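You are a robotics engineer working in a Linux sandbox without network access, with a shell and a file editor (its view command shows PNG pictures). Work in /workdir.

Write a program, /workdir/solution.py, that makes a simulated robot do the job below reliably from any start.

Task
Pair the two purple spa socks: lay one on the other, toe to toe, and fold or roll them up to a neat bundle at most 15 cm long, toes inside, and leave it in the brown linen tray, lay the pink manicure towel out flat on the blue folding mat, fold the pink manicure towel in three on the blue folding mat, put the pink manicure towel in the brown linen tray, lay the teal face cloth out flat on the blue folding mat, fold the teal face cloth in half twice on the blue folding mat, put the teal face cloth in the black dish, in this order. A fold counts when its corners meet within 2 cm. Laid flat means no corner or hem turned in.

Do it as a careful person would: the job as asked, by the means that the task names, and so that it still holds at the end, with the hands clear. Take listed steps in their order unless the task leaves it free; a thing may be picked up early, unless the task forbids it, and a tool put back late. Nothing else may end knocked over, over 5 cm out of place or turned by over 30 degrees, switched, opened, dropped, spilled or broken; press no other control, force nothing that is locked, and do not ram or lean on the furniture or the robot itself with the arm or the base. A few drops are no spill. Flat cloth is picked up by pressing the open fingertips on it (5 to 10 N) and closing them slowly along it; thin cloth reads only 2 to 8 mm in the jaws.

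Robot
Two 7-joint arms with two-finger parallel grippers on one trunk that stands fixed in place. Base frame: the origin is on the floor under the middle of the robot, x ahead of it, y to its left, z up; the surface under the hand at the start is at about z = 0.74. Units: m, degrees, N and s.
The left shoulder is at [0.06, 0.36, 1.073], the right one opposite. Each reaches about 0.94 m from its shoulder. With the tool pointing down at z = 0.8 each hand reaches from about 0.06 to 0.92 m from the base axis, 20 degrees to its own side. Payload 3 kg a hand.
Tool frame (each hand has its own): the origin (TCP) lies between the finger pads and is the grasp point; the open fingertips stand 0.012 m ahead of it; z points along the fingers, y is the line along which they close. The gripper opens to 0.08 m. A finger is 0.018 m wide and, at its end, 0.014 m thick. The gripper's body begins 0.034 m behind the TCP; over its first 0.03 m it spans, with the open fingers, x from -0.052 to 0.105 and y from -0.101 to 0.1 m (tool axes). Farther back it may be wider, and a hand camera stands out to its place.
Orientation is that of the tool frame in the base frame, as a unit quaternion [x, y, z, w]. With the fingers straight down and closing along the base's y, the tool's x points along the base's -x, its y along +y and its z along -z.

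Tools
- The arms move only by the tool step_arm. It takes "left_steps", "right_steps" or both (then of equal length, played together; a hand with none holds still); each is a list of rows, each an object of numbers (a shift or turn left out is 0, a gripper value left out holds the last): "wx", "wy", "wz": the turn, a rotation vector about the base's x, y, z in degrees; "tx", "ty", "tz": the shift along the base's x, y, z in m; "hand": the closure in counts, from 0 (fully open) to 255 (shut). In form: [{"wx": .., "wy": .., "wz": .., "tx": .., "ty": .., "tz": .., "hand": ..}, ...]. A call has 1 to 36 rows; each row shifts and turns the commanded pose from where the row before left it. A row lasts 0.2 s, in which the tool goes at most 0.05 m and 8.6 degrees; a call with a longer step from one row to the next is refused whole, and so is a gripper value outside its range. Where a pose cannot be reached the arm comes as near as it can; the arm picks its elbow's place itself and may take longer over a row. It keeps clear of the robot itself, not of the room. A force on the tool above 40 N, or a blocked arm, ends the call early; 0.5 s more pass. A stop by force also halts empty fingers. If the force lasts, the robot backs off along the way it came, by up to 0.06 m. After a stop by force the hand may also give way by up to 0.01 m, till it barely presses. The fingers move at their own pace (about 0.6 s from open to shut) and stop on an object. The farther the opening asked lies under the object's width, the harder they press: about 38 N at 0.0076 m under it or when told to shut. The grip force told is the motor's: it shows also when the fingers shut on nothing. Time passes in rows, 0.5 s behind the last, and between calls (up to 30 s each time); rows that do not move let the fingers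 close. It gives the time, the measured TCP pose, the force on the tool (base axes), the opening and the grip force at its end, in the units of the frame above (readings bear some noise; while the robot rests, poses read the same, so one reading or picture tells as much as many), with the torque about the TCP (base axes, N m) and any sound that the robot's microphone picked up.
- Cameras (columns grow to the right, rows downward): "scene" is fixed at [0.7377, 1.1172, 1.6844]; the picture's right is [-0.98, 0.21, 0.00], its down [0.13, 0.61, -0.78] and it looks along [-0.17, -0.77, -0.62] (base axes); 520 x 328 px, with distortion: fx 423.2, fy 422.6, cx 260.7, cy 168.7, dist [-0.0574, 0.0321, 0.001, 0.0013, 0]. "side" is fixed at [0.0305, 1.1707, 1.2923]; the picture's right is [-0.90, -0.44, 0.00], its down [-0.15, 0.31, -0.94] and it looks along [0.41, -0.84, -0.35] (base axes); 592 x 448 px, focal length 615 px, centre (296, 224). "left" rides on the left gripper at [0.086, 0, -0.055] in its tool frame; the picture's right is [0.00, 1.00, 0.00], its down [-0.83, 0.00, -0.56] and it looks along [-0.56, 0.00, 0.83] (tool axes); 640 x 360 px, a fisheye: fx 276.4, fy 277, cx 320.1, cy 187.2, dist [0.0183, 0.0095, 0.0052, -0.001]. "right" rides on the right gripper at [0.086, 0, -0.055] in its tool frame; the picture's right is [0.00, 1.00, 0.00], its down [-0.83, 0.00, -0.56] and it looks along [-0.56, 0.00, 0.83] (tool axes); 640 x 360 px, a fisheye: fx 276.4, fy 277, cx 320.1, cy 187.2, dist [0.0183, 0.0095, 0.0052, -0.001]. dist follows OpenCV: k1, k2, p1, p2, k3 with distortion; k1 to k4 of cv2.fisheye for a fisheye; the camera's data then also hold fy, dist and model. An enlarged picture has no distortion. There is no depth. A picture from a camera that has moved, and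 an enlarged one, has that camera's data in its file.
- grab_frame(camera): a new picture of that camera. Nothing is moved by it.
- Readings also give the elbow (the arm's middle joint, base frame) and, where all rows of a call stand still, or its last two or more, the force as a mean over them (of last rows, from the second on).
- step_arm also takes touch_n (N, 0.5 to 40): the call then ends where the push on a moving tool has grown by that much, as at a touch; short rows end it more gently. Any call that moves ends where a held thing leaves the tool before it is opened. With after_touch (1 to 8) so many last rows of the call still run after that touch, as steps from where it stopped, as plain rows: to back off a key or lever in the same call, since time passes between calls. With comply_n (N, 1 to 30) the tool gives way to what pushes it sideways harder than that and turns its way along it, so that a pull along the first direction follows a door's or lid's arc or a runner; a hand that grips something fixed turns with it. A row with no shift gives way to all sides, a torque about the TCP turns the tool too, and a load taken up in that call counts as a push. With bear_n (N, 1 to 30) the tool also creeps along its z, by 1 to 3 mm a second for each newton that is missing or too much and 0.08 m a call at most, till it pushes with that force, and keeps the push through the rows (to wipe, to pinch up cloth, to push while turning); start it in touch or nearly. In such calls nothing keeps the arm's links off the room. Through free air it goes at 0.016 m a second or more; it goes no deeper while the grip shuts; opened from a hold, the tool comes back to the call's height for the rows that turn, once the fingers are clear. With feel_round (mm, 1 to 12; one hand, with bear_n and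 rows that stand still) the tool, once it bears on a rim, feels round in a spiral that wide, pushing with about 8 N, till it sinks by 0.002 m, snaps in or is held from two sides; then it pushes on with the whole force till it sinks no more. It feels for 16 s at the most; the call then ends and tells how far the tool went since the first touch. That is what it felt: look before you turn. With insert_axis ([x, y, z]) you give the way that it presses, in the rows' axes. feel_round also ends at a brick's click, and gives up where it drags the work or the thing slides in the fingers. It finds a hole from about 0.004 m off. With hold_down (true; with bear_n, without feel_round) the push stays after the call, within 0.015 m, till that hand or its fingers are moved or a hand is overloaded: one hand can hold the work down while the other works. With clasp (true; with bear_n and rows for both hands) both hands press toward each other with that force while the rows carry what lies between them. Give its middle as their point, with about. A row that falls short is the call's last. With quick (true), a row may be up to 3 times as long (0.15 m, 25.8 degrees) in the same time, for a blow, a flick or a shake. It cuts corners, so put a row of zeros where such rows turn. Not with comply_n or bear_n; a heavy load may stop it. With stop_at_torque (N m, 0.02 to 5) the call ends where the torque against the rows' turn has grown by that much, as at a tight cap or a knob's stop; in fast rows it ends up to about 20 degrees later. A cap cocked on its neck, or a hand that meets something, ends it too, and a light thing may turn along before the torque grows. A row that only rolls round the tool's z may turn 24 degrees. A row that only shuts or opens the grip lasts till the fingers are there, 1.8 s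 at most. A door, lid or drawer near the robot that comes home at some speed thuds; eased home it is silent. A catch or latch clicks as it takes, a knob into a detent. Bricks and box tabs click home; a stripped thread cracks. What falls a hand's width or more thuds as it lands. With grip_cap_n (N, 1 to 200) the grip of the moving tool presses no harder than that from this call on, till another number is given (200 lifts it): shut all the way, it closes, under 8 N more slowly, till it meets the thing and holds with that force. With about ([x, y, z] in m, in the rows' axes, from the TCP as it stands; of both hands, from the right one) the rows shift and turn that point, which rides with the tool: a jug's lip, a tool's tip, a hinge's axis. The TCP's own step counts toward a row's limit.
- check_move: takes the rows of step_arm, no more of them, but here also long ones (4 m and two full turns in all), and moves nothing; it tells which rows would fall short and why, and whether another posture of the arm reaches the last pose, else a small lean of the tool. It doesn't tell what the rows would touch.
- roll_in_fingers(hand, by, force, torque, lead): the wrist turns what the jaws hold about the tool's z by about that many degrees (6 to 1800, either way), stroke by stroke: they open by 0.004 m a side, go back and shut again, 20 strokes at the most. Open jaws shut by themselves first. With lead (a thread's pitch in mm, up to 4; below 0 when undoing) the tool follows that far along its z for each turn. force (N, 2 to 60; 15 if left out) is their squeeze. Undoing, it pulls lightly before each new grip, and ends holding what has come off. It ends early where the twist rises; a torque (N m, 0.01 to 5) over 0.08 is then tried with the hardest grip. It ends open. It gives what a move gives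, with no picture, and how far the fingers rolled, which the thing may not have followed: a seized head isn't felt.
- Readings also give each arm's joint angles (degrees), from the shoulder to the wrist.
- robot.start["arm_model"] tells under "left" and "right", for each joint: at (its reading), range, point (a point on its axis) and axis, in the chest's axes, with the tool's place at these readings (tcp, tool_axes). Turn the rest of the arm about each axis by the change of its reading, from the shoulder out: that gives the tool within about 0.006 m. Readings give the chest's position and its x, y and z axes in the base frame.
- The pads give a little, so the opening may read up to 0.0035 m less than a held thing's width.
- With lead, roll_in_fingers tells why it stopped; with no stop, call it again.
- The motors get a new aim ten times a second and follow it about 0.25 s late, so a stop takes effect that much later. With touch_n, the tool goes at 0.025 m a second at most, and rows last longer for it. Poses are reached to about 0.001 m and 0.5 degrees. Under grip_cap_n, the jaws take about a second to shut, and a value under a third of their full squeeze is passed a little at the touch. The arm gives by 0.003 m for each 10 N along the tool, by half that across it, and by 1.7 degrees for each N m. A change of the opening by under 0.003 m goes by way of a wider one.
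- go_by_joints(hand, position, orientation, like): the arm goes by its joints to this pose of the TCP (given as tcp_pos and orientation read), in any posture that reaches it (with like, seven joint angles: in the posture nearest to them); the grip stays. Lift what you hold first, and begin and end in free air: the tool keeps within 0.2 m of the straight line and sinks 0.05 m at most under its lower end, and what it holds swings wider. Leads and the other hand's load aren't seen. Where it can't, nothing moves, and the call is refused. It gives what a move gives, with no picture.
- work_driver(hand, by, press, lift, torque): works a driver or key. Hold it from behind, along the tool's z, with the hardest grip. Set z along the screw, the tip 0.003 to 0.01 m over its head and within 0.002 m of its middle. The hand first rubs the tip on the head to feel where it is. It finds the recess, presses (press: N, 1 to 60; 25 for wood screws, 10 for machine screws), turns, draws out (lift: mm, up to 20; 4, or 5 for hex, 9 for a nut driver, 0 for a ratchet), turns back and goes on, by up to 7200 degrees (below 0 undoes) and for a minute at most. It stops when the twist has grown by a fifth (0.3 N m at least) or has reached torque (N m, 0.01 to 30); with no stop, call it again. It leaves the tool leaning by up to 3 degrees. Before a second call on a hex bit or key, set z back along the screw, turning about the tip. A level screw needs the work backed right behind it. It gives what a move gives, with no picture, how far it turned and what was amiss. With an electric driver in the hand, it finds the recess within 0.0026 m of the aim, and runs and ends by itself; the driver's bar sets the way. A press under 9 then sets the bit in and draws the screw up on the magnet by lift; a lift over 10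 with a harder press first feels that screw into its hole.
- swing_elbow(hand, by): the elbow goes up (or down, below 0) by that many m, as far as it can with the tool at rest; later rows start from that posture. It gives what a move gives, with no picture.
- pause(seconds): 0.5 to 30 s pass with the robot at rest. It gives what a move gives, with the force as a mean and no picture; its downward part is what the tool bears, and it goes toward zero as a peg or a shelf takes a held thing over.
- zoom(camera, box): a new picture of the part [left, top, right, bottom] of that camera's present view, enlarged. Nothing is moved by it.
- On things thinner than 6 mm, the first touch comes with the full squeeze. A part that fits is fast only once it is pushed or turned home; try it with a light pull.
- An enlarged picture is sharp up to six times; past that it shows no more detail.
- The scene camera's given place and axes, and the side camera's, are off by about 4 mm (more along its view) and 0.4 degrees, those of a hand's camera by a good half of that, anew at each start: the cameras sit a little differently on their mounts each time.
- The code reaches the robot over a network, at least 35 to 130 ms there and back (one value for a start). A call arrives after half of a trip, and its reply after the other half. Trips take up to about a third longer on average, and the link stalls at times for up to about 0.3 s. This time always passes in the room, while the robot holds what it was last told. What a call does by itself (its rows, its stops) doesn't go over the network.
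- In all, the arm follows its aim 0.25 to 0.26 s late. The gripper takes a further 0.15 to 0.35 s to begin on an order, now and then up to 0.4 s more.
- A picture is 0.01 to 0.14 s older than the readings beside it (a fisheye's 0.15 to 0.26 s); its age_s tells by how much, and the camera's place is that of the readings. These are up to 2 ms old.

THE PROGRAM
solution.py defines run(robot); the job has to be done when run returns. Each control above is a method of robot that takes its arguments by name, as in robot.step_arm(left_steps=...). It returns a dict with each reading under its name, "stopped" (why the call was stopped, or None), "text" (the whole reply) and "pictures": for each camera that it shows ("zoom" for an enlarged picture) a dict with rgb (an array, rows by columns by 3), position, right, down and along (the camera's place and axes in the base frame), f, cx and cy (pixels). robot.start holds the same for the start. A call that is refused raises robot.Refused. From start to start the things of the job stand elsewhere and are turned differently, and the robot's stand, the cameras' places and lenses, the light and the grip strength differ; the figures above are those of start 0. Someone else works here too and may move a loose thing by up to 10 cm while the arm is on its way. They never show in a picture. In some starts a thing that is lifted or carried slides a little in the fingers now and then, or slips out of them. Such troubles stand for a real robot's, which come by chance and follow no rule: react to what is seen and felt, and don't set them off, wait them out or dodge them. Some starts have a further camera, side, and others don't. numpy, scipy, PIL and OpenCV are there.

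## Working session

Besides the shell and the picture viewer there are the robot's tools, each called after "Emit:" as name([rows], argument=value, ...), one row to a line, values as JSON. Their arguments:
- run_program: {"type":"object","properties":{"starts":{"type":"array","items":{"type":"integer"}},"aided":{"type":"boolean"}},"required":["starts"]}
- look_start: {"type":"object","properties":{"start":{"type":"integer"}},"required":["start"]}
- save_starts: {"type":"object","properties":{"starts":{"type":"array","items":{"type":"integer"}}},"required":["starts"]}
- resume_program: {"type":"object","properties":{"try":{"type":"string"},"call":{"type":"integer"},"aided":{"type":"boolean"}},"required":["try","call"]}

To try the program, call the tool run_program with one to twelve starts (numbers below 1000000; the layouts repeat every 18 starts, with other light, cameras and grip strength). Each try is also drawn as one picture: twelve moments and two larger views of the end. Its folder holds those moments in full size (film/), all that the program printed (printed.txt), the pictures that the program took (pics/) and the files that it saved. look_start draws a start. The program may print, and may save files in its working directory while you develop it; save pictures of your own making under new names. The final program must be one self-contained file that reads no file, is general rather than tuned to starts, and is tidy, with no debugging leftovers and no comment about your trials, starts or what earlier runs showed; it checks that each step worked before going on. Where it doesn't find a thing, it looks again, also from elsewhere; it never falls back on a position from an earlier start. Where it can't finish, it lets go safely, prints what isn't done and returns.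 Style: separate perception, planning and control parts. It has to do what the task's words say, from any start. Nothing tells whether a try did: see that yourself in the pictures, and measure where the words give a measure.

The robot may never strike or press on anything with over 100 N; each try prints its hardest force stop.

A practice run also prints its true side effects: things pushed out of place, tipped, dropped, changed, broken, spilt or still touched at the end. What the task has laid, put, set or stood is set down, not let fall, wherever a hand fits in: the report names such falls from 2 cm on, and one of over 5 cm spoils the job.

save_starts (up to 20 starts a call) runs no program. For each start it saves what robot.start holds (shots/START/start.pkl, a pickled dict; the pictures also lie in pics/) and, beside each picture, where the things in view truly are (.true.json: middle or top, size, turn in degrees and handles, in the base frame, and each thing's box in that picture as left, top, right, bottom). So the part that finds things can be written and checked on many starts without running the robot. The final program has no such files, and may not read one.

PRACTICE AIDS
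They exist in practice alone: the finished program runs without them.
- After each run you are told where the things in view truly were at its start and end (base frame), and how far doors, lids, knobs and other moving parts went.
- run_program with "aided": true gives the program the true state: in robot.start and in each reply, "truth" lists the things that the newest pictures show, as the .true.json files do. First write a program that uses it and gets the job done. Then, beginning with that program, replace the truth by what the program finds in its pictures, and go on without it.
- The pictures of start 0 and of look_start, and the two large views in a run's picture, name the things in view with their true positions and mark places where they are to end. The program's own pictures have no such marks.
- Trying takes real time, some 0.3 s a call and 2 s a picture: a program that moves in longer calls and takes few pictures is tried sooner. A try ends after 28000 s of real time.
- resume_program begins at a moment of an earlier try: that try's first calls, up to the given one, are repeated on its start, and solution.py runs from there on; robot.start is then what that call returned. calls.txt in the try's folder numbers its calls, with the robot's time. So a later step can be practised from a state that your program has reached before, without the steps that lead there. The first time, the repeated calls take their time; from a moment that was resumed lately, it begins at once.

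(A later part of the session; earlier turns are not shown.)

```bash
cd /workdir/dev; sed -n 1,420p p1_perception.py
```

```text
# ======================================================================== perception

# Hue range, least saturation and least brightness of each coloured thing.
COLOURS = {
    "purple": (243, 305, 0.18, 0.10),
    "pink": (312, 372, 0.14, 0.20),
    "teal": (155, 196, 0.36, 0.08),
    "blue": (208, 236, 0.27, 0.12),
    "brown": (13, 33, 0.24, 0.12),
}


def project(picture, points):
    """Pixel columns and rows at which a picture shows base-frame points."""
    d = points - picture["position"]
    x, y, z = d @ picture["right"], d @ picture["down"], d @ picture["along"]
    k = picture.get("dist")
    if picture.get("model") == "fisheye":
        r = np.hypot(x, y) + 1e-9
        t = np.arctan2(r, z)
        t2 = t * t
        scale = t * (1 + t2 * (k[0] + t2 * (k[1] + t2 * (k[2] + t2 * k[3])))) / r
        u, v = x * scale, y * scale
    else:
        z = np.maximum(z, 1e-3)
        u, v = x / z, y / z
        if k is not None:
            r2 = u * u + v * v
            scale = 1 + r2 * (k[0] + r2 * (k[1] + r2 * k[4]))
            u, v = (u * scale + 2 * k[2] * u * v + k[3] * (r2 + 2 * u * u),
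                    v * scale + k[2] * (r2 + 2 * v * v) + 2 * k[3] * u * v)
    return u * picture["f"] + picture["cx"], v * picture.get("fy", picture["f"]) + picture["cy"]


def clear_of_fingers(picture, points, wide_open):
    """Which points a hand's camera sees above its fingers, and between them if they are wide open."""
    d = points - picture["position"]
    x, y, z = d @ picture["right"], d @ picture["down"], d @ picture["along"]
    return (z > 0.3 * np.abs(x)) & ((y < 0.24 * z) | (wide_open & (np.abs(x) < 0.3 * z) & (y < 0.6 * z)))


class Grid:
    """A map of part of the table: rows run along x and columns along y."""

    def __init__(self, middle, half, cell):
        self.cell = cell
        self.origin = np.asarray(middle, float)[:2] - half
        self.shape = tuple(int(n) for n in np.round(2 * np.ones(2) * half / cell))

    def points(self, z):
        rows, cols = np.indices(self.shape, dtype=np.float32)
        return np.dstack([self.origin[0] + rows * self.cell, self.origin[1] + cols * self.cell, z + 0 * rows])

    def to_world(self, col_row):
        return np.asarray(col_row, float)[..., ::-1] * self.cell + self.origin

    def to_cell(self, xy):
        return ((np.asarray(xy, float) - self.origin) / self.cell)[..., ::-1]

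    def sample(self, layer, xy):
        cells = np.round(self.to_cell(xy)).astype(int)
        return layer[np.clip(cells[..., 1], 0, self.shape[0] - 1), np.clip(cells[..., 0], 0, self.shape[1] - 1)]

    def mark(self, xy):
        """A mask of the cells in which these points lie."""
        cols, rows = np.round(self.to_cell(xy)).astype(int).T
        inside = (rows >= 0) & (rows < self.shape[0]) & (cols >= 0) & (cols < self.shape[1])
        mask = np.zeros(self.shape, np.uint8)
        mask[rows[inside], cols[inside]] = 1
        return mask


def rectify(picture, grid, z, wide_open=True):
    """The picture laid onto the grid at height z, and the cells that it shows."""
    points = grid.points(z)
    u, v = project(picture, points)
    rows, cols = picture["rgb"].shape[:2]
    seen = (u >= 0) & (u <= cols - 1) & (v >= 0) & (v <= rows - 1) & clear_of_fingers(picture, points, wide_open)
    rgb = cv2.remap(picture["rgb"], u.astype(np.float32), v.astype(np.float32), cv2.INTER_LINEAR)
    return rgb, seen


def colour_mask(rgb, colour, darkest=0.55):
    hue, sat, val = cv2.split(cv2.cvtColor(cv2.GaussianBlur(rgb, (3, 3), 0).astype(np.float32) / 255,
                                           cv2.COLOR_RGB2HSV))
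    if colour == "black":
        surround = cv2.morphologyEx(cv2.blur(val, (5, 5)), cv2.MORPH_CLOSE, np.ones((91, 91), np.uint8))
        return (val < darkest * surround) & (sat * val < 0.075)
    low, high, least_sat, least_val = COLOURS[colour]
    mask = ((hue - low) % 360 <= high - low) & (sat >= least_sat) & (val >= least_val)
    if colour == "pink":    # in glare it is nearly white
        mask |= ((hue - 285) % 360 <= 77) & (sat >= 0.035) & (val >= 0.8)
    return mask


def disc(radius):
    return cv2.getStructuringElement(cv2.MORPH_ELLIPSE, (2 * radius + 1, 2 * radius + 1))


def blobs(mask, grid, least_area):
    """Filled connected parts of a mask, the largest first."""
    mask = cv2.morphologyEx(mask.astype(np.uint8), cv2.MORPH_OPEN, disc(1))
    mask = cv2.morphologyEx(mask, cv2.MORPH_CLOSE, disc(1))
    contours = cv2.findContours(mask, cv2.RETR_EXTERNAL, cv2.CHAIN_APPROX_NONE)[0]
    shapes = [Shape(grid, c) for c in contours if cv2.contourArea(c) * grid.cell ** 2 >= least_area]
    return sorted(shapes, key=lambda shape: -shape.area)


class Shape:
    """The outline of a thing seen from above, with its tightest rectangle."""

    def __init__(self, grid, contour):
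        self.grid = grid
        self.mask = cv2.drawContours(np.zeros(grid.shape, np.uint8), [contour], -1, 1, -1)
        moments = cv2.moments(contour)
        self.area = moments["m00"] * grid.cell ** 2
        self.middle = grid.to_world([moments["m10"] / moments["m00"], moments["m01"] / moments["m00"]])
        outline = grid.to_world(contour[:, 0])
        if cross(outline, np.roll(outline, -1, 0)).sum() < 0:
            outline = outline[::-1]
        self.outline = resample(outline, 0.001)
        self.box = grid.to_world(cv2.boxPoints(cv2.minAreaRect(contour)))
        a, b = self.box[1] - self.box[0], self.box[2] - self.box[1]
        a, b = sorted((a, b), key=lambda side: -np.linalg.norm(side))
        self.length, self.width, self.axis = np.linalg.norm(a) + grid.cell, np.linalg.norm(b) + grid.cell, unit(a)
        self.centre = self.box.mean(0)

    @property
    def points(self):
        return self.grid.to_world(np.argwhere(self.mask)[:, ::-1])

    @property
    def diameter(self):
        tips = self.outline[::3]
        return float(np.linalg.norm(tips[:, None] - tips[None], axis=2).max())

    def side_towards(self, way):
        """The outward direction of the rectangle's side that faces that way, and its distance from the centre."""
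        sides = [(sign * axis, size / 2) for axis, size in ((self.axis, self.length), (perp(self.axis), self.width))
                 for sign in (1, -1)]
        return max(sides, key=lambda side: side[0] @ way)

    def clearance(self, points):
        """How far inside the rectangle the outermost of these points lies; below 0 it sticks out."""
        offsets = np.abs((np.atleast_2d(points) - self.centre) @ np.c_[self.axis, perp(self.axis)])
        return float((np.array([self.length, self.width]) / 2 - offsets).min())


def resample(loop, step):
    """A closed line smoothed a little and cut into equal steps."""
    loop = sum(np.roll(loop, k, 0) for k in (-1, 0, 1)) / 3
    loop = np.vstack([loop, loop[:1]])
    run = np.r_[0, np.cumsum(np.linalg.norm(np.diff(loop, axis=0), axis=1))]
    s = np.arange(0, run[-1], step)
    return np.c_[np.interp(s, run, loop[:, 0]), np.interp(s, run, loop[:, 1])]


@dataclass(frozen=True)
class Thing:
    """A thing of the job. One that keeps its form has its outline at z; sizes are as it lies flat."""
    name: str
    colour: str
    length: float
    width: float
    z: float = MAT_Z + 0.004
    rigid: bool = False

    @property
    def area(self):
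        return self.length * self.width

    @property
    def diagonal(self):
        return float(np.hypot(self.length, self.width))


MAT = Thing("blue folding mat", "blue", 0.48, 0.34, MAT_Z, True)
TRAY = Thing("brown linen tray", "brown", 0.32, 0.29, TABLE_Z + 0.03, True)
DISH = Thing("black dish", "black", 0.20, 0.20, TABLE_Z + 0.025, True)
SOCKS = Thing("purple spa socks", "purple", 0.38, 0.08, TABLE_Z + 0.003)
TOWEL = Thing("pink manicure towel", "pink", 0.38, 0.26)
FACE_CLOTH = Thing("teal face cloth", "teal", 0.26, 0.26)
THINGS = (MAT, TRAY, DISH, SOCKS, TOWEL, FACE_CLOTH)
TABLE_MAP = Grid((0.63, 0.0), np.array([0.45, 0.81]), 0.003)
TABLE_HALF_WIDTH = 0.66


def is_whole(shape, seen):
    """Whether a shape keeps off the edge of what the picture shows."""
    return not (shape.mask > cv2.erode(seen.astype(np.uint8), disc(2), borderValue=0)).any()


def on_table(grid, mat):
    """The cells of a grid that lie on the table with the mat."""
    if mat is None:
        return np.ones(grid.shape, bool)
    offsets = grid.points(0)[..., :2] - mat.centre
    return (offsets[..., 0] > -mat.width / 2 - 0.022) & (np.abs(offsets[..., 1]) < TABLE_HALF_WIDTH)


def find_thing(picture, thing, mat):
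    """The shapes of a thing in a wide picture, the likeliest first."""
    rgb, seen = rectify(picture, TABLE_MAP, thing.z)
    allowed = seen & on_table(TABLE_MAP, None if thing is MAT else mat)
    if not thing.rigid:
        return blobs(colour_mask(rgb, thing.colour) & allowed, TABLE_MAP, 0.003)
    found = []
    for darkest in (0.45, 0.55, 0.66) if thing.colour == "black" else (None,):
        for rough in blobs(colour_mask(rgb, thing.colour, darkest) & allowed, TABLE_MAP, 0.02):
            for shape in blobs(cv2.morphologyEx(rough.mask, cv2.MORPH_OPEN, disc(6)), TABLE_MAP, 0.02):
                misfit = max(abs(shape.length / thing.length - 1), abs(shape.width / thing.width - 1))
                if misfit < 0.2 and shape.area > 0.6 * shape.length * shape.width and is_whole(shape, seen):
                    found.append((misfit, shape))
    return [shape for _, shape in sorted(found, key=lambda pair: pair[0])]


def displacement(picture, thing, points, mat):
    """How far a thing has moved from the points that it took up, by a picture that shows part of it."""
    grid, most = Grid(points.mean(0), 0.36, 0.003), 40
    rgb, seen = rectify(picture, grid, thing.z, wide_open=False)
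    for other in THINGS:
        if other is not thing and not other.rigid:
            seen &= ~colour_mask(rgb, other.colour)
    evidence = np.where(colour_mask(rgb, thing.colour), 1, -1) * (seen & on_table(grid, mat))
    eye = picture["position"]
    shown = eye[:2] + (points[:, :2] - eye[:2]) * (eye[2] - thing.z) / np.maximum(eye[2] - points[:, 2:], 0.02)
    expected = cv2.morphologyEx(grid.mark(shown), cv2.MORPH_CLOSE, disc(3))
    fits = cv2.matchTemplate(np.pad(evidence, most).astype(np.float32), expected.astype(np.float32), cv2.TM_CCORR)
    shifts = (np.moveaxis(np.indices(fits.shape), 0, -1) - most) * grid.cell
    gains = (fits - fits[most, most]) * grid.cell ** 2 - 0.02 * np.linalg.norm(shifts, axis=2)
    best = np.unravel_index(gains.argmax(), gains.shape)
    if thing.rigid or np.linalg.norm(shifts[best]) > 0.015: note("displacement", thing.colour, shifts[best], "gain %.1f" % (gains[best] * 1e4))  # DEV
    return shifts[best] if gains[best] > 0.002 and np.linalg.norm(shifts[best]) > 0.025 else np.zeros(2)


def camera_offset(pictures, grid):
    """By how much a hand's camera stands lower than it is said to, told by the ends of the mat
    as seen from two places."""
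    middles = []
    for picture in pictures:
        rgb = rectify(picture, grid, MAT_Z)[0].astype(float)
        third = len(rgb) // 3
        slope = np.diff((rgb[third:-third, :, 2] - rgb[third:-third, :, 0]).mean(0))
        across = (np.arange(len(slope)) - len(slope) / 2) * grid.cell
        ends = [np.where(np.abs(across + sign * MAT.length / 2) < 0.02, sign * slope, 0) for sign in (1, -1)]
        if min(end.max() for end in ends) < 3:
            return 0.0
        middles.append(np.mean([np.average(across, weights=np.maximum(end - 0.3 * end.max(), 0)) for end in ends]))
    first, second = (picture["position"] for picture in pictures)
    if abs(first[1] - second[1]) < 0.05:
        return 0.0
    parallax = (middles[1] - middles[0]) / (first[1] - second[1])
    return float(np.clip(parallax * (first[2] - MAT_Z), -0.015, 0.015))


def grain(rgb, mask):
    """The fine pattern of the cloth inside the mask, free of its outline and of the lighting."""
    weight = cv2.erode(mask.astype(np.uint8), disc(1)).astype(np.float32)
    light = np.log(rgb.astype(np.float32).sum(2) + 30)
    fine, coarse = (cv2.GaussianBlur(light * weight, (0, 0), s) / (cv2.GaussianBlur(weight, (0, 0), s) + 1e-4)
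                    for s in (0.7, 3.0))
    return np.tanh((fine - coarse) / 0.04) * weight


class Cloth:
    """A cloth seen from two places: its outline, and how high its top lies at each point."""

    def __init__(self, shape, rgb, eye, z, heights, whole):
        self.shape, self.rgb, self.eye, self.z, self.heights, self.whole = shape, rgb, eye, z, heights, whole

    def height_near(self, xy, radius=0.008):
        col, row = np.round(self.shape.grid.to_cell(xy)).astype(int)
        n = int(radius / self.shape.grid.cell)
        patch = self.heights[max(row - n, 0):row + n + 1, max(col - n, 0):col + n + 1]
        return float(np.nanmedian(patch)) if np.isfinite(patch).any() else self.z

    def true_place(self, xy, z):
        """Where a point of the map really is if it lies at height z."""
        return self.eye[:2] + (xy - self.eye[:2]) * (self.eye[2] - z) / (self.eye[2] - self.z)

    def level(self, percent):
        """The height under which that share of the cloth's top lies."""
        known = self.heights[np.isfinite(self.heights)]
        return float(np.percentile(known, percent)) if known.size else self.z

    @property
    def ridge(self):
        return self.level(97) - self.level(25)

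    @property
    def is_measured(self):
        """Whether the two views agreed on most of the cloth."""
        return np.isfinite(self.heights).sum() > 0.5 * self.shape.mask.sum()

    @cached_property
    def outline(self):
        """The four sides that follow the cloth best, at the height of its edge."""
        outline = fit_outline(self.shape)
        return replace(outline, corners=self.true_place(outline.corners, max(self.level(30) - 0.004, self.z)))

    @property
    def surface(self):
        """The points of the cloth's top, in space."""
        heights = np.nan_to_num(self.heights, nan=self.level(50)).astype(np.float32)
        heights = cv2.medianBlur(heights, 5)[self.shape.mask > 0][:, None]
        return np.c_[self.true_place(self.shape.points, heights), heights]


def stereo_heights(grid, z, eyes, patterns, levels):
    """For each cell of the first view, the level at which the second view agrees with it best."""
    def blur(a):
        return cv2.GaussianBlur(a, (0, 0), 3.0)

    costs = []
    for level in levels:
        first, second = ((eye[2] - level) / (eye[2] - z) for eye in eyes)
        a, b = (grid.to_cell(eye[:2]) for eye in eyes)
        shift = b + (a * (1 - first) - b) / second
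        warp = np.float32([[first / second, 0, shift[0]], [0, first / second, shift[1]]])
        moved = cv2.warpAffine(patterns[1], warp, grid.shape[::-1], flags=cv2.INTER_LINEAR | cv2.WARP_INVERSE_MAP)
        costs.append(blur((patterns[0] - moved) ** 2) / (blur(patterns[0] ** 2 + moved ** 2) + 1e-4))
    costs = np.array(costs)
    best = np.clip(costs.argmin(0), 1, len(levels) - 2)
    below, here, above = (np.take_along_axis(costs, (best + k)[None], 0)[0] for k in (-1, 0, 1))
    between = np.clip(0.5 * (below - above) / (below + above - 2 * here + 1e-6), -1, 1)
    return np.where(here < 0.45, levels[best] + between * (levels[1] - levels[0]), np.nan)


def see_cloths(pictures, grid, z, colour):
    """The cloths of that colour in two pictures, the largest first."""
    views = [rectify(picture, grid, z) for picture in pictures]
    masks = [colour_mask(rgb, colour) & seen for rgb, seen in views]
    eyes = [picture["position"] for picture in pictures]
    patterns = [grain(rgb, mask) for (rgb, _), mask in zip(views, masks)]
    heights = stereo_heights(grid, z, eyes, patterns, np.arange(TABLE_Z - 0.008, TABLE_Z + 0.08, 0.002))
    return [Cloth(shape, views[0][0], eyes[0], z, np.where(shape.mask, heights, np.nan), is_whole(shape, views[0][1]))
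            for shape in blobs(masks[0], grid, 0.002)]


@dataclass
class Corner:
    """A point of the outline that may be a corner of the cloth."""
    point: np.ndarray
    on_map: np.ndarray
    edges: tuple        # unit vectors along the outline, ahead and behind
    angle: float
    height: float
    likeness: float     # 0 to 1: square, sharp, straight-edged and lying low

    @property
    def inward(self):
        return unit(self.edges[0] + self.edges[1])


def fit_line(points):
    middle = points.mean(0)
    _, spread, axes = np.linalg.svd(points - middle, full_matrices=False)
    along = axes[0] * np.sign(axes[0] @ (points[-1] - points[0]))
    return middle, along, spread[1] / np.sqrt(len(points))


def meet(p, u, q, v):
    return p + u * cross(q - p, v) / cross(u, v)


def turn_between(a, b):
    return np.degrees(np.arctan2(cross(a, b), (a * b).sum(-1)))


def find_corners(cloth):
    """The jutting points of a cloth's outline, rated by how much they look like its corners."""
    outline = cloth.shape.outline
    count = len(outline)
    angles = turn_between(np.roll(outline, -14, 0) - outline, np.roll(outline, 14, 0) - outline) % 360
    corners, taken = [], []
    for i in np.argsort(angles):
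        if angles[i] > 140:
            break
        if any(min(abs(i - j), count - abs(i - j)) < 18 for j in taken):
            continue
        taken.append(i)
        (p, u, bend_u), (q, v, bend_v) = (fit_line(outline[(i + sign * np.arange(4, 24)) % count]) for sign in (1, -1))
        angle = turn_between(u, v) % 360
        if not 5 < angle < 160:
            continue
        tip = meet(p, u, q, v)
        blunt = np.linalg.norm(outline - tip, axis=1).min()
        point = tip if blunt < 0.004 else outline[i]
        height = cloth.height_near(point + 0.014 * unit(u + v))
        doubt = (((angle - 93) / 14) ** 2 + (max(0, blunt - 0.0012) / 0.0015) ** 2
                 + ((bend_u + bend_v) / 0.0012) ** 2 + min(2.0, (max(0, height - MAT_Z - 0.009) / 0.010) ** 2))
        corners.append(Corner(cloth.true_place(point, height), point, (u, v), angle, height, float(np.exp(-doubt / 2))))
    return corners


@dataclass
class Outline:
    """A four-sided cloth: its corners in turn, and how far the outline strays from them."""
    corners: np.ndarray
    stray: float

    @property
    def sides(self):
        return np.linalg.norm(np.roll(self.corners, -1, 0) - self.corners, axis=1)

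    @property
    def middle(self):
        return self.corners.mean(0)

    def facing(self, way):
        """The corners, beginning with the two that end the side which faces that way."""
        outward = (self.corners + np.roll(self.corners, -1, 0)) / 2 - self.middle
        return np.roll(self.corners, -int(np.argmax([unit(o) @ way for o in outward])), 0)


def gap_to_side(points, a, b):
    share = np.clip((points - a) @ (b - a) / ((b - a) @ (b - a)), 0, 1)
    return np.linalg.norm(points - a - share[:, None] * (b - a), axis=1), share
```

```bash
cd /workdir/dev; sed -n 420,561p p1_perception.py; cat p2_planning.py
```

```text
def fit_outline(shape):
    """The four straight sides that follow a shape's outline best."""
    points = shape.outline
    corners = shape.box if cross(shape.box[1] - shape.box[0], shape.box[2] - shape.box[1]) > 0 else shape.box[::-1]
    for _ in range(3):
        gaps, shares = map(np.array, zip(*(gap_to_side(points, corners[i], corners[(i + 1) % 4]) for i in range(4))))
        lines = []
        for i in range(4):
            own = points[(gaps.argmin(0) == i) & (np.abs(shares[i] - 0.5) < 0.44)]
            if len(own) < 20:
                return Outline(corners, 1.0)
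            lines.append(fit_line(own)[:2])
        if any(abs(cross(lines[i - 1][1], lines[i][1])) < 0.5 for i in range(4)):
            return Outline(corners, 1.0)
        corners = np.array([meet(*lines[i - 1], *lines[i]) for i in range(4)])
    missing = max(np.linalg.norm(points - corner, axis=1).min() for corner in corners)
    return Outline(corners, float(max(gaps.min(0).max(), 0.7 * missing)))


def is_flat(cloth, linen):
    """Whether a cloth lies spread to its full size, with no ridge and no corner or hem turned in."""
    outline = cloth.outline
    sharp = [corner.on_map for corner in find_corners(cloth) if corner.likeness > 0.15]
    note("flat?", "%.3f" % (cloth.shape.area / linen.length / linen.width), outline.sides.round(3), "stray %.4f ridge %.4f" % (outline.stray, cloth.level(97) - cloth.level(25)), "base %.4f" % cloth.level(25), [int(100 * c.likeness) for c in find_corners(cloth)])  # DEV
    return (cloth.shape.area > 0.96 * linen.area and outline.stray < 0.0105 and cloth.ridge < 0.008
            and all(any(dist(corner, point) < 0.015 for point in sharp) for corner in outline.corners))


class Weave:
    """The pattern of a cloth as it lay flat. It shows mirrored on a flap that is turned over,
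    which tells where the flap's corners lie even if no edge shows."""

    PATCH = 21      # half the side of the patch that is looked for, in cells

    def __init__(self, cloth):
        self.grid, self.outline, self.pattern = cloth.shape.grid, cloth.outline, grain(cloth.rgb, cloth.shape.mask)

    def flap_ends(self, cloth, way, share, guesses):
        """Where the ends of that share of the hem which faced that way lie now, or None if they don't show."""
        a, b = self.outline.facing(way)[:2]
        along, now_along = unit(b - a), unit(guesses[1] - guesses[0])
        mirror = np.c_[now_along, -perp(now_along)] @ np.array([along, perp(along)])
        ends = [self._find(cloth, end, 0.027 * (sign * along + perp(along)), mirror, guess)
                for end, sign, guess in zip((a, a + (b - a) * share), (1, -1), guesses)]
        return None if any(end is None for end in ends) else np.array(ends)

    def _find(self, cloth, point, inset, mirror, guess):
        """Where a point of the flat cloth lies now, told by the patch that far inside it."""
        grid, n = cloth.shape.grid, self.PATCH
        pattern, expected = grain(cloth.rgb, cloth.shape.mask), guess + mirror @ inset
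        scale = (cloth.eye[2] - cloth.z) / (cloth.eye[2] - cloth.height_near(expected, 0.02))
        offsets = (np.moveaxis(np.indices((2 * n + 1, 2 * n + 1)), 0, -1) - n) * grid.cell
        possible = ((np.linalg.norm(grid.points(0)[..., :2] - expected, axis=2) < 0.06)
                    & (cv2.blur(cloth.shape.mask.astype(np.float32), (2 * n, 2 * n)) > 0.8))[n:-n, n:-n]
        matches = []
        for angle in range(-15, 16, 3):
            warp = scale * np.c_[turned(mirror[:, 0], angle), turned(mirror[:, 1], angle)]
            cells = self.grid.to_cell(point + inset + offsets @ np.linalg.inv(warp).T).astype(np.float32)
            patch = cv2.remap(self.pattern, cells[..., 0], cells[..., 1], cv2.INTER_LINEAR)
            _, score, _, cell = cv2.minMaxLoc(cv2.matchTemplate(pattern, patch, cv2.TM_CCOEFF_NORMED) * possible)
            matches.append((score, grid.to_world(np.add(cell, n)), warp))
        score, place, warp = max(matches, key=lambda match: match[0])
        note("  weave %.2f" % score)  # DEV
        return cloth.true_place(place - warp @ inset, cloth.height_near(place, 0.015)) if score > 0.45 else None


@dataclass
class Sock:
    """A sock lying stretched out: three points of its middle line."""
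    toe: np.ndarray
    heel: np.ndarray
    cuff: np.ndarray
    shape: Shape

    @property
    def foot(self):
        return unit(self.toe - self.heel)

    @property
    def leg(self):
        return unit(self.cuff - self.heel)

    @property
    def bend(self):
        """Which way the sock bends, +1 or -1; it changes when the sock is turned over."""
        return np.sign(cross(self.foot, self.leg))

    @property
    def heel_side(self):
        return -unit(self.foot + self.leg)

    def lies_like(self, other):
        return self.bend == other.bend and self.foot @ other.foot > 0.85 and dist(self.heel, other.heel) < 0.25


def fit_sock(shape):
    """The sock that a shape shows, or None if it is not one straight foot and one straight leg."""
    if not 0.30 < shape.length < 0.42:
        return None
    points = shape.points
    tips = shape.outline[::4]
    spans = np.linalg.norm(tips[:, None] - tips[None], axis=2)
    a, b = tips[list(np.unravel_index(spans.argmax(), spans.shape))]
    share = (points - a) @ (b - a) / spans.max() ** 2
    limbs = []
    for shares in (np.arange(0.40, 0.17, -0.02), np.arange(0.60, 0.83, 0.02)):
        middles = np.array([points[np.abs(share - s) < 0.01].mean(0) for s in shares])
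        limbs.append(fit_line(middles))
    if max(limb[2] for limb in limbs) > 0.004 or not 20 < abs(turn_between(limbs[0][1], -limbs[1][1])) < 80:
        return None
    heel = meet(*limbs[0][:2], *limbs[1][:2])
    ends, taper = [], []
    for _, along, _ in limbs:
        run = (points - heel) @ along
        ends.append(heel + along * np.percentile(run, 99.8))
        last, before = (np.count_nonzero(np.abs(run - run.max() + d) < 0.008) for d in (0.012, 0.06))
        taper.append(last / max(before, 1))
    toe = int(np.argmin(taper))
    return Sock(ends[toe], heel, ends[1 - toe], shape)


def part_beside(shapes, base):
    """The largest part of these shapes that lies beside the sock base, or None."""
    grid = shapes[0].grid
    covered = cv2.dilate(grid.mark(base.shape.points), disc(5))
    parts = blobs(sum(shape.mask for shape in shapes) > covered, grid, 0.0004)
    return parts[0] if parts else None


def covers(shapes, base):
    """Whether the shapes still take up the place of the sock base."""
    return shapes[0].grid.sample(sum(shape.mask for shape in shapes), base.shape.points).mean() > 0.9


def loose_end(shape, away_from):
    """The tip of a shape that lies farthest from a point, and the way it points."""
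    points = shape.points
    gaps = np.linalg.norm(points - points[np.argmax(np.linalg.norm(points - away_from, axis=1))], axis=1)
    near, far = (points[np.abs(gaps - min(gap, share * gaps.max())) < 0.01].mean(0) for gap, share in ((0.05, 0.4), (0.09, 0.9)))
    outward = unit(near - far)
    return near + outward * ((points[gaps < 0.07] - near) @ outward).max(), outward
# ======================================================================== planning

ROW_TIME = 0.2
LONGEST_STRETCH = 0.695
SHORTEST_STRETCH = 0.255
TRAVEL_Z = 0.87             # the hands pass over everything on the table at this height
LAYER = 0.0035              # one thickness of cloth
FLOOR_Z = TABLE_Z + 0.004   # the inside of the tray and of the dish
YAW_MIDDLE = {"left": -75.0, "right": 75.0}     # the middle of each wrist's range


@dataclass(frozen=True, eq=False)
class Pose:
    """A hand's place. Yaw is where its back faces (the camera is on the opposite side) and
    the jaws close across that; pitch swings the fingers that way and roll to the left of it."""
    position: np.ndarray
    yaw: float = 0.0
    pitch: float = 0.0
    roll: float = 0.0

    @property
    def rotation(self):
        return (Rotation.from_euler("ZYX", [self.yaw, -self.pitch, self.roll], degrees=True)
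                * Rotation.from_quat([0, 1, 0, 0]))

    @staticmethod
    def of(position, rotation, hand):
        yaw, pitch, roll = (rotation * Rotation.from_quat([0, 1, 0, 0])).as_euler("ZYX", degrees=True)
        return Pose(position, wrap(yaw, YAW_MIDDLE[hand]), -pitch, roll)

    @property
    def xy(self):
        return self.position[:2]

    def shifted(self, by):
        return replace(self, position=self.position + by)

    def raised(self, by):
        return self.shifted([0, 0, by])

    def at_height(self, z):
        return replace(self, position=at(self.position, z))

    def moved_to(self, xy, z=None):
        return replace(self, position=at(xy, self.position[2] if z is None else z))

    def rolled(self, way, by):
        """The pose with the fingers swung along the jaws' line, to the side that lies that way."""
        return replace(self, roll=self.roll + by * np.sign(perp(direction(self.yaw)) @ way))

    def as_vector(self):
        return np.r_[self.position, self.yaw, self.pitch, self.roll]

    def towards(self, other, share):
        v = self.as_vector() + share * (other.as_vector() - self.as_vector())
        return Pose(v[:3], *v[3:])


def interpolate(paths, step, turn=8.2):
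    """Cut the hands' paths into equally many rows that keep to the step limits."""
    count = max(len(path) for path in paths.values())
    ways = {hand: np.array([p.as_vector() for p in path + path[-1:] * (count - len(path))])
            for hand, path in paths.items()}
    effort = np.full(count - 1, 1e-6)
    for way in ways.values():
        legs = np.diff(way, axis=0)
        effort = np.maximum.reduce([effort, np.linalg.norm(legs[:, :3], axis=1) / step,
                                    np.linalg.norm(legs[:, 3:], axis=1) / turn])
    run = np.r_[0, np.cumsum(effort)]
    marks = np.linspace(0, run[-1], int(np.ceil(run[-1])) + 1)[1:]
    return {hand: [Pose(v[:3], *v[3:]) for v in np.array([np.interp(marks, run, column) for column in way.T]).T]
            for hand, way in ways.items()}


def rest_pose(hand):
    return Pose(np.array([0.42, 0.46 * SIDE[hand], 1.08]), -30 * SIDE[hand])


def stretch(hand, pose):
    """How far the wrist has to be from the shoulder for this pose."""
    along = pose.rotation.apply([0, 0, 1])
    flange = pose.position - 0.207 * along - SHOULDER[hand]
    axial = flange @ along
    return float(np.hypot(axial, np.linalg.norm(flange - axial * along) - 0.088))


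def within_reach(hand, pose, low_roll=14.0):
    """The pose, with the fingers leaning away from the shoulder or towards it as far as it takes to
    reach it. Near the table they roll by low_roll at most; with 0 they keep their roll. A hand that
    leans away from the other one keeps most of that lean."""
    away, most_back = direction(heading(pose.position - SHOULDER[hand]) - pose.yaw), 6
    if stretch(hand, pose) < SHORTEST_STRETCH:
        away, most_back = -away, 6 if pose.pitch > 2 else 22
    most_pitch = max(pose.pitch, np.interp(pose.position[2], [0.78, TRAVEL_Z], [25, 50]))
    most_roll = max(abs(pose.roll), np.interp(pose.position[2], [0.78, TRAVEL_Z], [low_roll, 30]))
    for lean in np.arange(0, 48, 1.5):
        leaning = replace(pose, pitch=min(pose.pitch + max(lean * away[0], -most_back), most_pitch),
                          roll=float(np.clip(pose.roll + lean * away[1] * (low_roll > 0), -most_roll, most_roll)))
        if SHORTEST_STRETCH <= stretch(hand, leaning) <= LONGEST_STRETCH:
            break
    return leaning


def can_reach(hand, pose):
    return 0.215 < stretch(hand, pose) < LONGEST_STRETCH + 0.005


def hover(poses, height=0.06):
    return {hand: within_reach(hand, pose.raised(height)) for hand, pose in poses.items()}


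def view_poses(hand, target, height, baseline=0.10):
    """Two poses side by side from which a hand's camera looks down on a place past its fingers."""
    for back in np.arange(0, 0.5, 0.02):
        tilted = Pose(np.zeros(3), 0.0, np.degrees(np.arctan2(back, height)) - 22)
        camera = at(target - X * back, TABLE_Z + height) - tilted.rotation.apply(CAMERA_IN_TOOL)
        poses = [replace(tilted, position=camera + [0, y * SIDE[hand], 0]) for y in (baseline, 0)]
        if all(stretch(hand, pose) <= LONGEST_STRETCH for pose in poses):
            break
    return poses


def nearer_hand(xy):
    return "left" if xy[1] > 0 else "right"


def yaw_for_closing(hand, closing, turn=0.0):
    """The yaw at which the jaws close along a direction, with room for the wrist to turn by that much."""
    return wrap(heading(closing) + 90, (0.8 if abs(turn) > 60 else 0.5) * YAW_MIDDLE[hand] - turn / 2, 180)


@dataclass(frozen=True, eq=False)
class Grip:
    """Where to pinch. The inner finger stays at point while the outer one, which starts an opening
    away in the direction outward, gathers the cloth against it. Scoop leans the outer finger lower."""
    point: np.ndarray
    outward: np.ndarray
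    height: float
    opening: float
    scoop: float = 0.0
    one_sided: bool = True

    @staticmethod
    def at_edge(edge, outward, height, opening, scoop=3.0):
        """The grip whose outer finger comes down just outside a point of an edge."""
        return Grip(edge - outward * (opening - 0.005), outward, height, opening, scoop)

    def pose(self, hand, yaw, pitch=0.0):
        place = at(self.point + self.outward * self.opening / 2, self.height + FINGERTIP + 0.006)
        scooping = Pose(place, yaw, pitch).rolled(-self.outward, self.scoop)
        pose = within_reach(hand, scooping, 0.0)
        return pose if can_reach(hand, pose) else within_reach(hand, scooping, 4.0)

    def pose_for(self, hand, turn=0.0):
        return self.pose(hand, yaw_for_closing(hand, self.outward, turn))


def corner_grip(cloth, corner, outward, opening):
    """The grip nearest a corner that has cloth all the way from the inner finger to the outer one."""
    steps = np.arange(-0.09, 0.091, 0.002)
    offsets = np.array(np.meshgrid(steps, steps)).reshape(2, -1).T
    middles = corner.on_map + offsets[np.argsort(np.linalg.norm(offsets, axis=1))]
    spots = [outward * a + perp(outward) * b
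             for a in (-opening / 2 - 0.009, 0, opening / 2 - 0.008) for b in (-0.009, 0.009)]
    middle = middles[np.argmax(sum(cloth.shape.grid.sample(cloth.shape.mask, middles + spot) for spot in spots))]
    heights = [cloth.height_near(middle + outward * a * (opening / 2 + 0.007)) for a in (-1, 0, 1)]
    point = cloth.true_place(middle, np.median(heights)) - outward * opening / 2
    return Grip(point, outward, max(np.median(heights), MAT_Z + LAYER), opening)


def trail(end, way, hang, surface, drag=0.03):
    """Places of a hand that lays a hanging cloth down so that it trails behind, moving that way."""
    return [at(end - way * (hang + drag + 0.02), surface + hang + 0.04),
            at(end - way * (hang + drag - 0.035), surface + hang - 0.03),
            at(end - way * (0.03 + drag), surface + 0.052),
            at(end, surface + FINGERTIP + 0.028)]


def fold_arc(hand, start, end):
    """Poses that carry an edge up and over, low enough not to drag the part that stays."""
    width = dist(start.position, end.position)
    return [within_reach(hand, start.towards(end, share).raised(rise * width), 6.0)
            for share, rise in ((0.06, 0.09), (0.25, 0.23), (0.5, 0.33), (0.75, 0.25), (0.94, 0.09), (1.0, 0.0))]


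def outward_lean(yaw, span):
    """How far two hands that stand back to back must lean apart to keep the arms clear."""
    return max(22 * min(1.0, abs(wrap(yaw + 90, 0, 180)) / 60), float(np.interp(span, [0.13, 0.22], [22, 0])))


def hand_pair(middle, span, yaw, way=X, roll=0.0):
    """Both hands back to back; yaw is the heading from the left hand to the right one."""
    half, lean = at(direction(yaw), 0) * span / 2, outward_lean(yaw, span)
    return {"left": within_reach("left", Pose(middle - half, yaw, lean).rolled(way, roll)),
            "right": within_reach("right", Pose(middle + half, yaw + 180, lean).rolled(way, roll))}


def pair_options(first, second):
    """The ways to share two grips between the hands, as grips and poses, the easier way first."""
    options = []
    for left, right in ((first, second), (second, first)):
        yaw = wrap(heading(right.point - left.point), -90)
        lean = outward_lean(yaw, dist(left.point, right.point))
        poses = {"left": left.pose("left", yaw, lean), "right": right.pose("right", yaw + 180, lean)}
        if abs(yaw + 90) < 128 and all(can_reach(hand, pose) for hand, pose in poses.items()):
            effort = max(abs(stretch(hand, Pose(p.position, p.yaw, lean)) - 0.45) for hand, p in poses.items())
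            options.append((effort + abs(yaw + 90) / 300, {"left": left, "right": right}, poses))
    return [option[1:] for option in sorted(options, key=lambda option: option[0])]


def by_hand(stages):
    """A list of poses for both hands as a path for each."""
    return {hand: [stage[hand] for stage in stages] for hand in stages[0]}


def sock_swing(hand, start, end, anchor, bulge):
    """Poses that lift one end of a sock while the other stays at anchor, swing it out towards bulge so
    that the heel comes down on that side, and lay it at end."""
    lift, length = 0.22, dist(start.xy, anchor)
    slack = min(0.99, (length - lift + 0.025) / length)
    stops = ((start, slack, lift, 0.3, 0), (end, slack, lift, 1, 0.096), (end, 0.84, 0.08, 1, 0.12), (end, 0.96, 0.035, 1, 0.042))
    return [within_reach(hand, start.towards(end, done).moved_to(anchor + (over.xy - anchor) * share + bulge * out,
                                                                   TABLE_Z + FINGERTIP + height))
            for over, share, height, done, out in stops] + [within_reach(hand, end, 6.0)]


def rate_hems(shape, corners, linen):
    """Pairs of corners with the chance that they lie on one hem."""
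    cells = shape.points[::50]
    rated = []
    for i, a in enumerate(corners):
        for b in corners[:i]:
            span = b.point - a.point
            length = np.linalg.norm(span)
            if not 0.15 < length < linen.length + 0.02:
                continue
            aim_a, aim_b = (np.exp(-(min(abs(turn_between(edge, towards)) for edge in corner.edges) / 16) ** 2)
                            for corner, towards in ((a, span), (b, -span)))
            both = a.likeness * b.likeness * (0.4 + 0.3 * aim_a + 0.3 * aim_b)
            one = max(a.likeness * aim_a, b.likeness * aim_b) * min(1.0, length / linen.width) ** 2
            straight = aim_a * aim_b * min(1.0, length / linen.width) ** 2
            one_sided = np.clip(abs(np.mean(cross(span, cells - a.on_map) > 0) - 0.5) / 0.3 - 0.5, 0.05, 1)
            rated.append(((both + 0.22 * one + 0.03 * straight) * one_sided, a, b))
    return rated


def place_on_mat(mat, linen):
    """Where to lay a cloth: well on the mat, and as far from the shoulders and the tray as that allows."""
    slack = np.array([mat.width - linen.width, mat.length - linen.length]) / 2 - 0.027
    return mat.centre + np.clip(np.array([0.55, linen.length / 2 - 0.13]) - mat.centre, -slack, slack)


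def laying_options(linen, place, middle, yaw, span, side, bite):
    """Ways for two hands that hold a hem to lay the cloth out at place, the best first: the direction
    in which they move, the stages that swing them round, and those that lay it down."""
    by_short_hem = linen.length > linen.width > span
    size = linen.length if by_short_hem else linen.width
    hang = size - bite + 0.008
    across = sorted((-180, 0), key=lambda goal: abs(goal - yaw))
    goals = across + [-90] if by_short_hem else [-90] + across * (linen.length == linen.width)
    for goal in goals:
        way = perp(direction(goal)) * side
        stops = trail(place + way * (hang - size / 2 + 0.01), way, hang, MAT_Z, 0.025)
        swing = [hand_pair(middle + (stops[0] - middle) * share, span - 0.006, yaw + (goal - yaw) * share)
                 for share in (0.2, 0.4, 0.6, 0.8, 1.0)]
        laying = [hand_pair(stop, span - 0.003, goal, way, roll) for stop, roll in zip(stops[1:], (0, 0, 18))]
        yield way, swing, laying


@dataclass(frozen=True, eq=False)
class Fold:
    """The side that faces way is laid over that share of the cloth."""
    way: np.ndarray
    share: float
    layers: int             # how many the flap has; a flap of one layer takes both hands
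    top: float              # how far over the mat the fingertips let go of it
    beyond: float = 0.0     # where its edge is to lie, from the exact place: further on,
    aside: float = 0.0      # and to the left of the way
    lead: float = 0.0       # how much further the hand goes, as the flap falls back a little

    @property
    def tolerance(self):
        return min(0.014, 0.0195 - float(np.hypot(self.beyond, self.aside)))

    def goals(self, outline):
        """Where the two corners of the flap are to lie."""
        a, b, c, d = outline.facing(self.way)
        offset = unit(c + d - a - b) * self.beyond + unit(b - a) * self.aside
        return np.array([a + (d - a) * self.share, b + (c - b) * self.share]) + offset

    def lanes(self, ends, inset):
        """The points between two ends at which the hands work."""
        step = unit(ends[1] - ends[0]) * inset
        return [ends[0] + step, ends[1] - step] if self.layers == 1 else [ends.mean(0)]

    def moves(self, outline):
        """Each grip, with the place to which its point goes."""
        corners = outline.facing(self.way)
        outward, moves = unit(corners[:2].sum(0) - corners[2:].sum(0)), {}
        for edge, goal in zip(self.lanes(corners[:2], 0.016), self.lanes(self.goals(outline), 0.016)):
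            grip = Grip.at_edge(edge, outward, MAT_Z + LAYER + 0.0115 * (self.layers - 1),
                                V.get("bite%d" % self.layers, 0.05 + 0.005 * self.layers), 3.0 * self.layers)
            moves[grip] = goal + outward * (dist(edge, grip.point) - self.lead)
        return moves

    def nudges(self, ends, goals):
        """Where to press on a flap whose corners lie at ends, and how to draw it to the goals."""
        inward, errors = -perp(unit(ends[1] - ends[0])), ends - goals
        errors = errors.mean(0) + np.outer((errors - errors.mean(0)) @ inward, inward)
        pulls = -errors if self.layers == 1 else [-errors.mean(0)]
        return {Grip(lane + inward * 0.02, inward, MAT_Z + self.top, 0.05): pull for lane, pull in zip(self.lanes(ends, 0.025), pulls)}

    def sides_after(self, outline):
        """The lengths that the outline's sides should have after the fold, beginning with the fold line."""
        return Outline(outline.facing(self.way), 0).sides * np.array([1, 1 - self.share / 2] * 2)


# The inner layer of a double fold takes the shorter way round and comes out ahead of the outer one,
# so the face cloth's first flap is laid a little aside and its second one a little short.
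TOWEL_FOLDS = (Fold(Y, 2 / 3, 1, 0.013, beyond=-0.006), Fold(-Y, 1.0, 1, 0.023, lead=0.006))
FACE_CLOTH_FOLDS = (Fold(Y, 1.0, 1, 0.013, aside=0.008), Fold(X, 1.0, 2, 0.028, beyond=-0.009, lead=0.005))


def towing_path(start, outward, stops, length):
    """Poses that tow a cloth by its raised end through some places, the hand turning as the cloth does."""
    tail, poses = start.xy - outward * length, [start]
    for before, after in zip([start.xy] + stops, stops):
        for place in np.linspace(before, after, int(dist(before, after) / 0.04) + 2)[1:]:
            tail = place + unit(tail - place) * length
            poses.append(Pose(at(place, start.position[2]), start.yaw + turn_between(outward, place - tail)))
    return poses


def sock_lane(hand, mat, base, shapes):
    """Where to lay out a sock: the place of its toe end, the way to trail it and the way its foot points."""
    if hand == "right":
        return mat.centre + Y * 0.15, Y, Y
    if base:
        way = unit(base.toe - base.cuff)
        beside = perp(way) * np.sign(perp(way) @ (mat.centre + [0.04, 0.38] - base.shape.middle))
        return base.toe - base.foot * 0.05 + beside * 0.135, way, base.foot
    taken = np.concatenate([shape.outline[:, 1] for shape in shapes])
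    lanes = [mat.centre + offset for offset in ([-0.08, 0.36], [-0.08, 0.51], [-0.11, 0.18])]
    return max(lanes, key=lambda lane: min(np.abs(taken - lane[1]).min(), 0.09)), -X, -X


def tray_halves(tray):
    """The middles of the tray's near half and far half, and the way along them away from the mat."""
    outward, half = tray.side_towards(X)
    return tray.centre - outward * (half / 2 - 0.003), tray.centre + outward * (half / 2 - 0.011), tray.side_towards(-Y)[0]


def berth(container, shape, mat):
    """Where a folded cloth is to lie in a container, the way it comes in, and the places it passes on its way there."""
    if container is TRAY:
        _, goal, way = tray_halves(shape)
        return goal, way, [goal - way * 0.16 + X * 0.02]
    way = shape.side_towards(direction(-65))[0]
    gate = shape.centre - way * 0.115
    past_tray = np.array([np.clip(gate[0] - 0.02, mat.centre[0] + 0.19, mat.centre[0] + 0.27), mat.centre[1] - 0.11])
    return shape.centre, way, [past_tray, gate]


def bundle_grip(cloth, outward):
    """A grip that reaches right through the bundle, over its last fold, which faces outward."""
    points = cloth.surface[:, :2]
    middle = points.mean(0)
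    edge = middle + outward * (np.percentile((points - middle) @ outward, 99) - 0.01)
    return Grip.at_edge(edge, outward, TABLE_Z + 0.025, FULL_OPENING)


def bundle_route(grip, tray, mat):
    """The hand that takes the bundle, where it brings it, and whether that is in the tray."""
    near, _, way = tray_halves(tray)
    if can_reach("right", grip.pose_for("right")) and grip.point[1] < mat.centre[1] + mat.length / 2:
        return "right", near - way * 0.06, True
    return "left", np.array([mat.centre[0] + 0.03, np.clip(0.0, mat.centre[1] - 0.1, mat.centre[1] + 0.1)]), False
```

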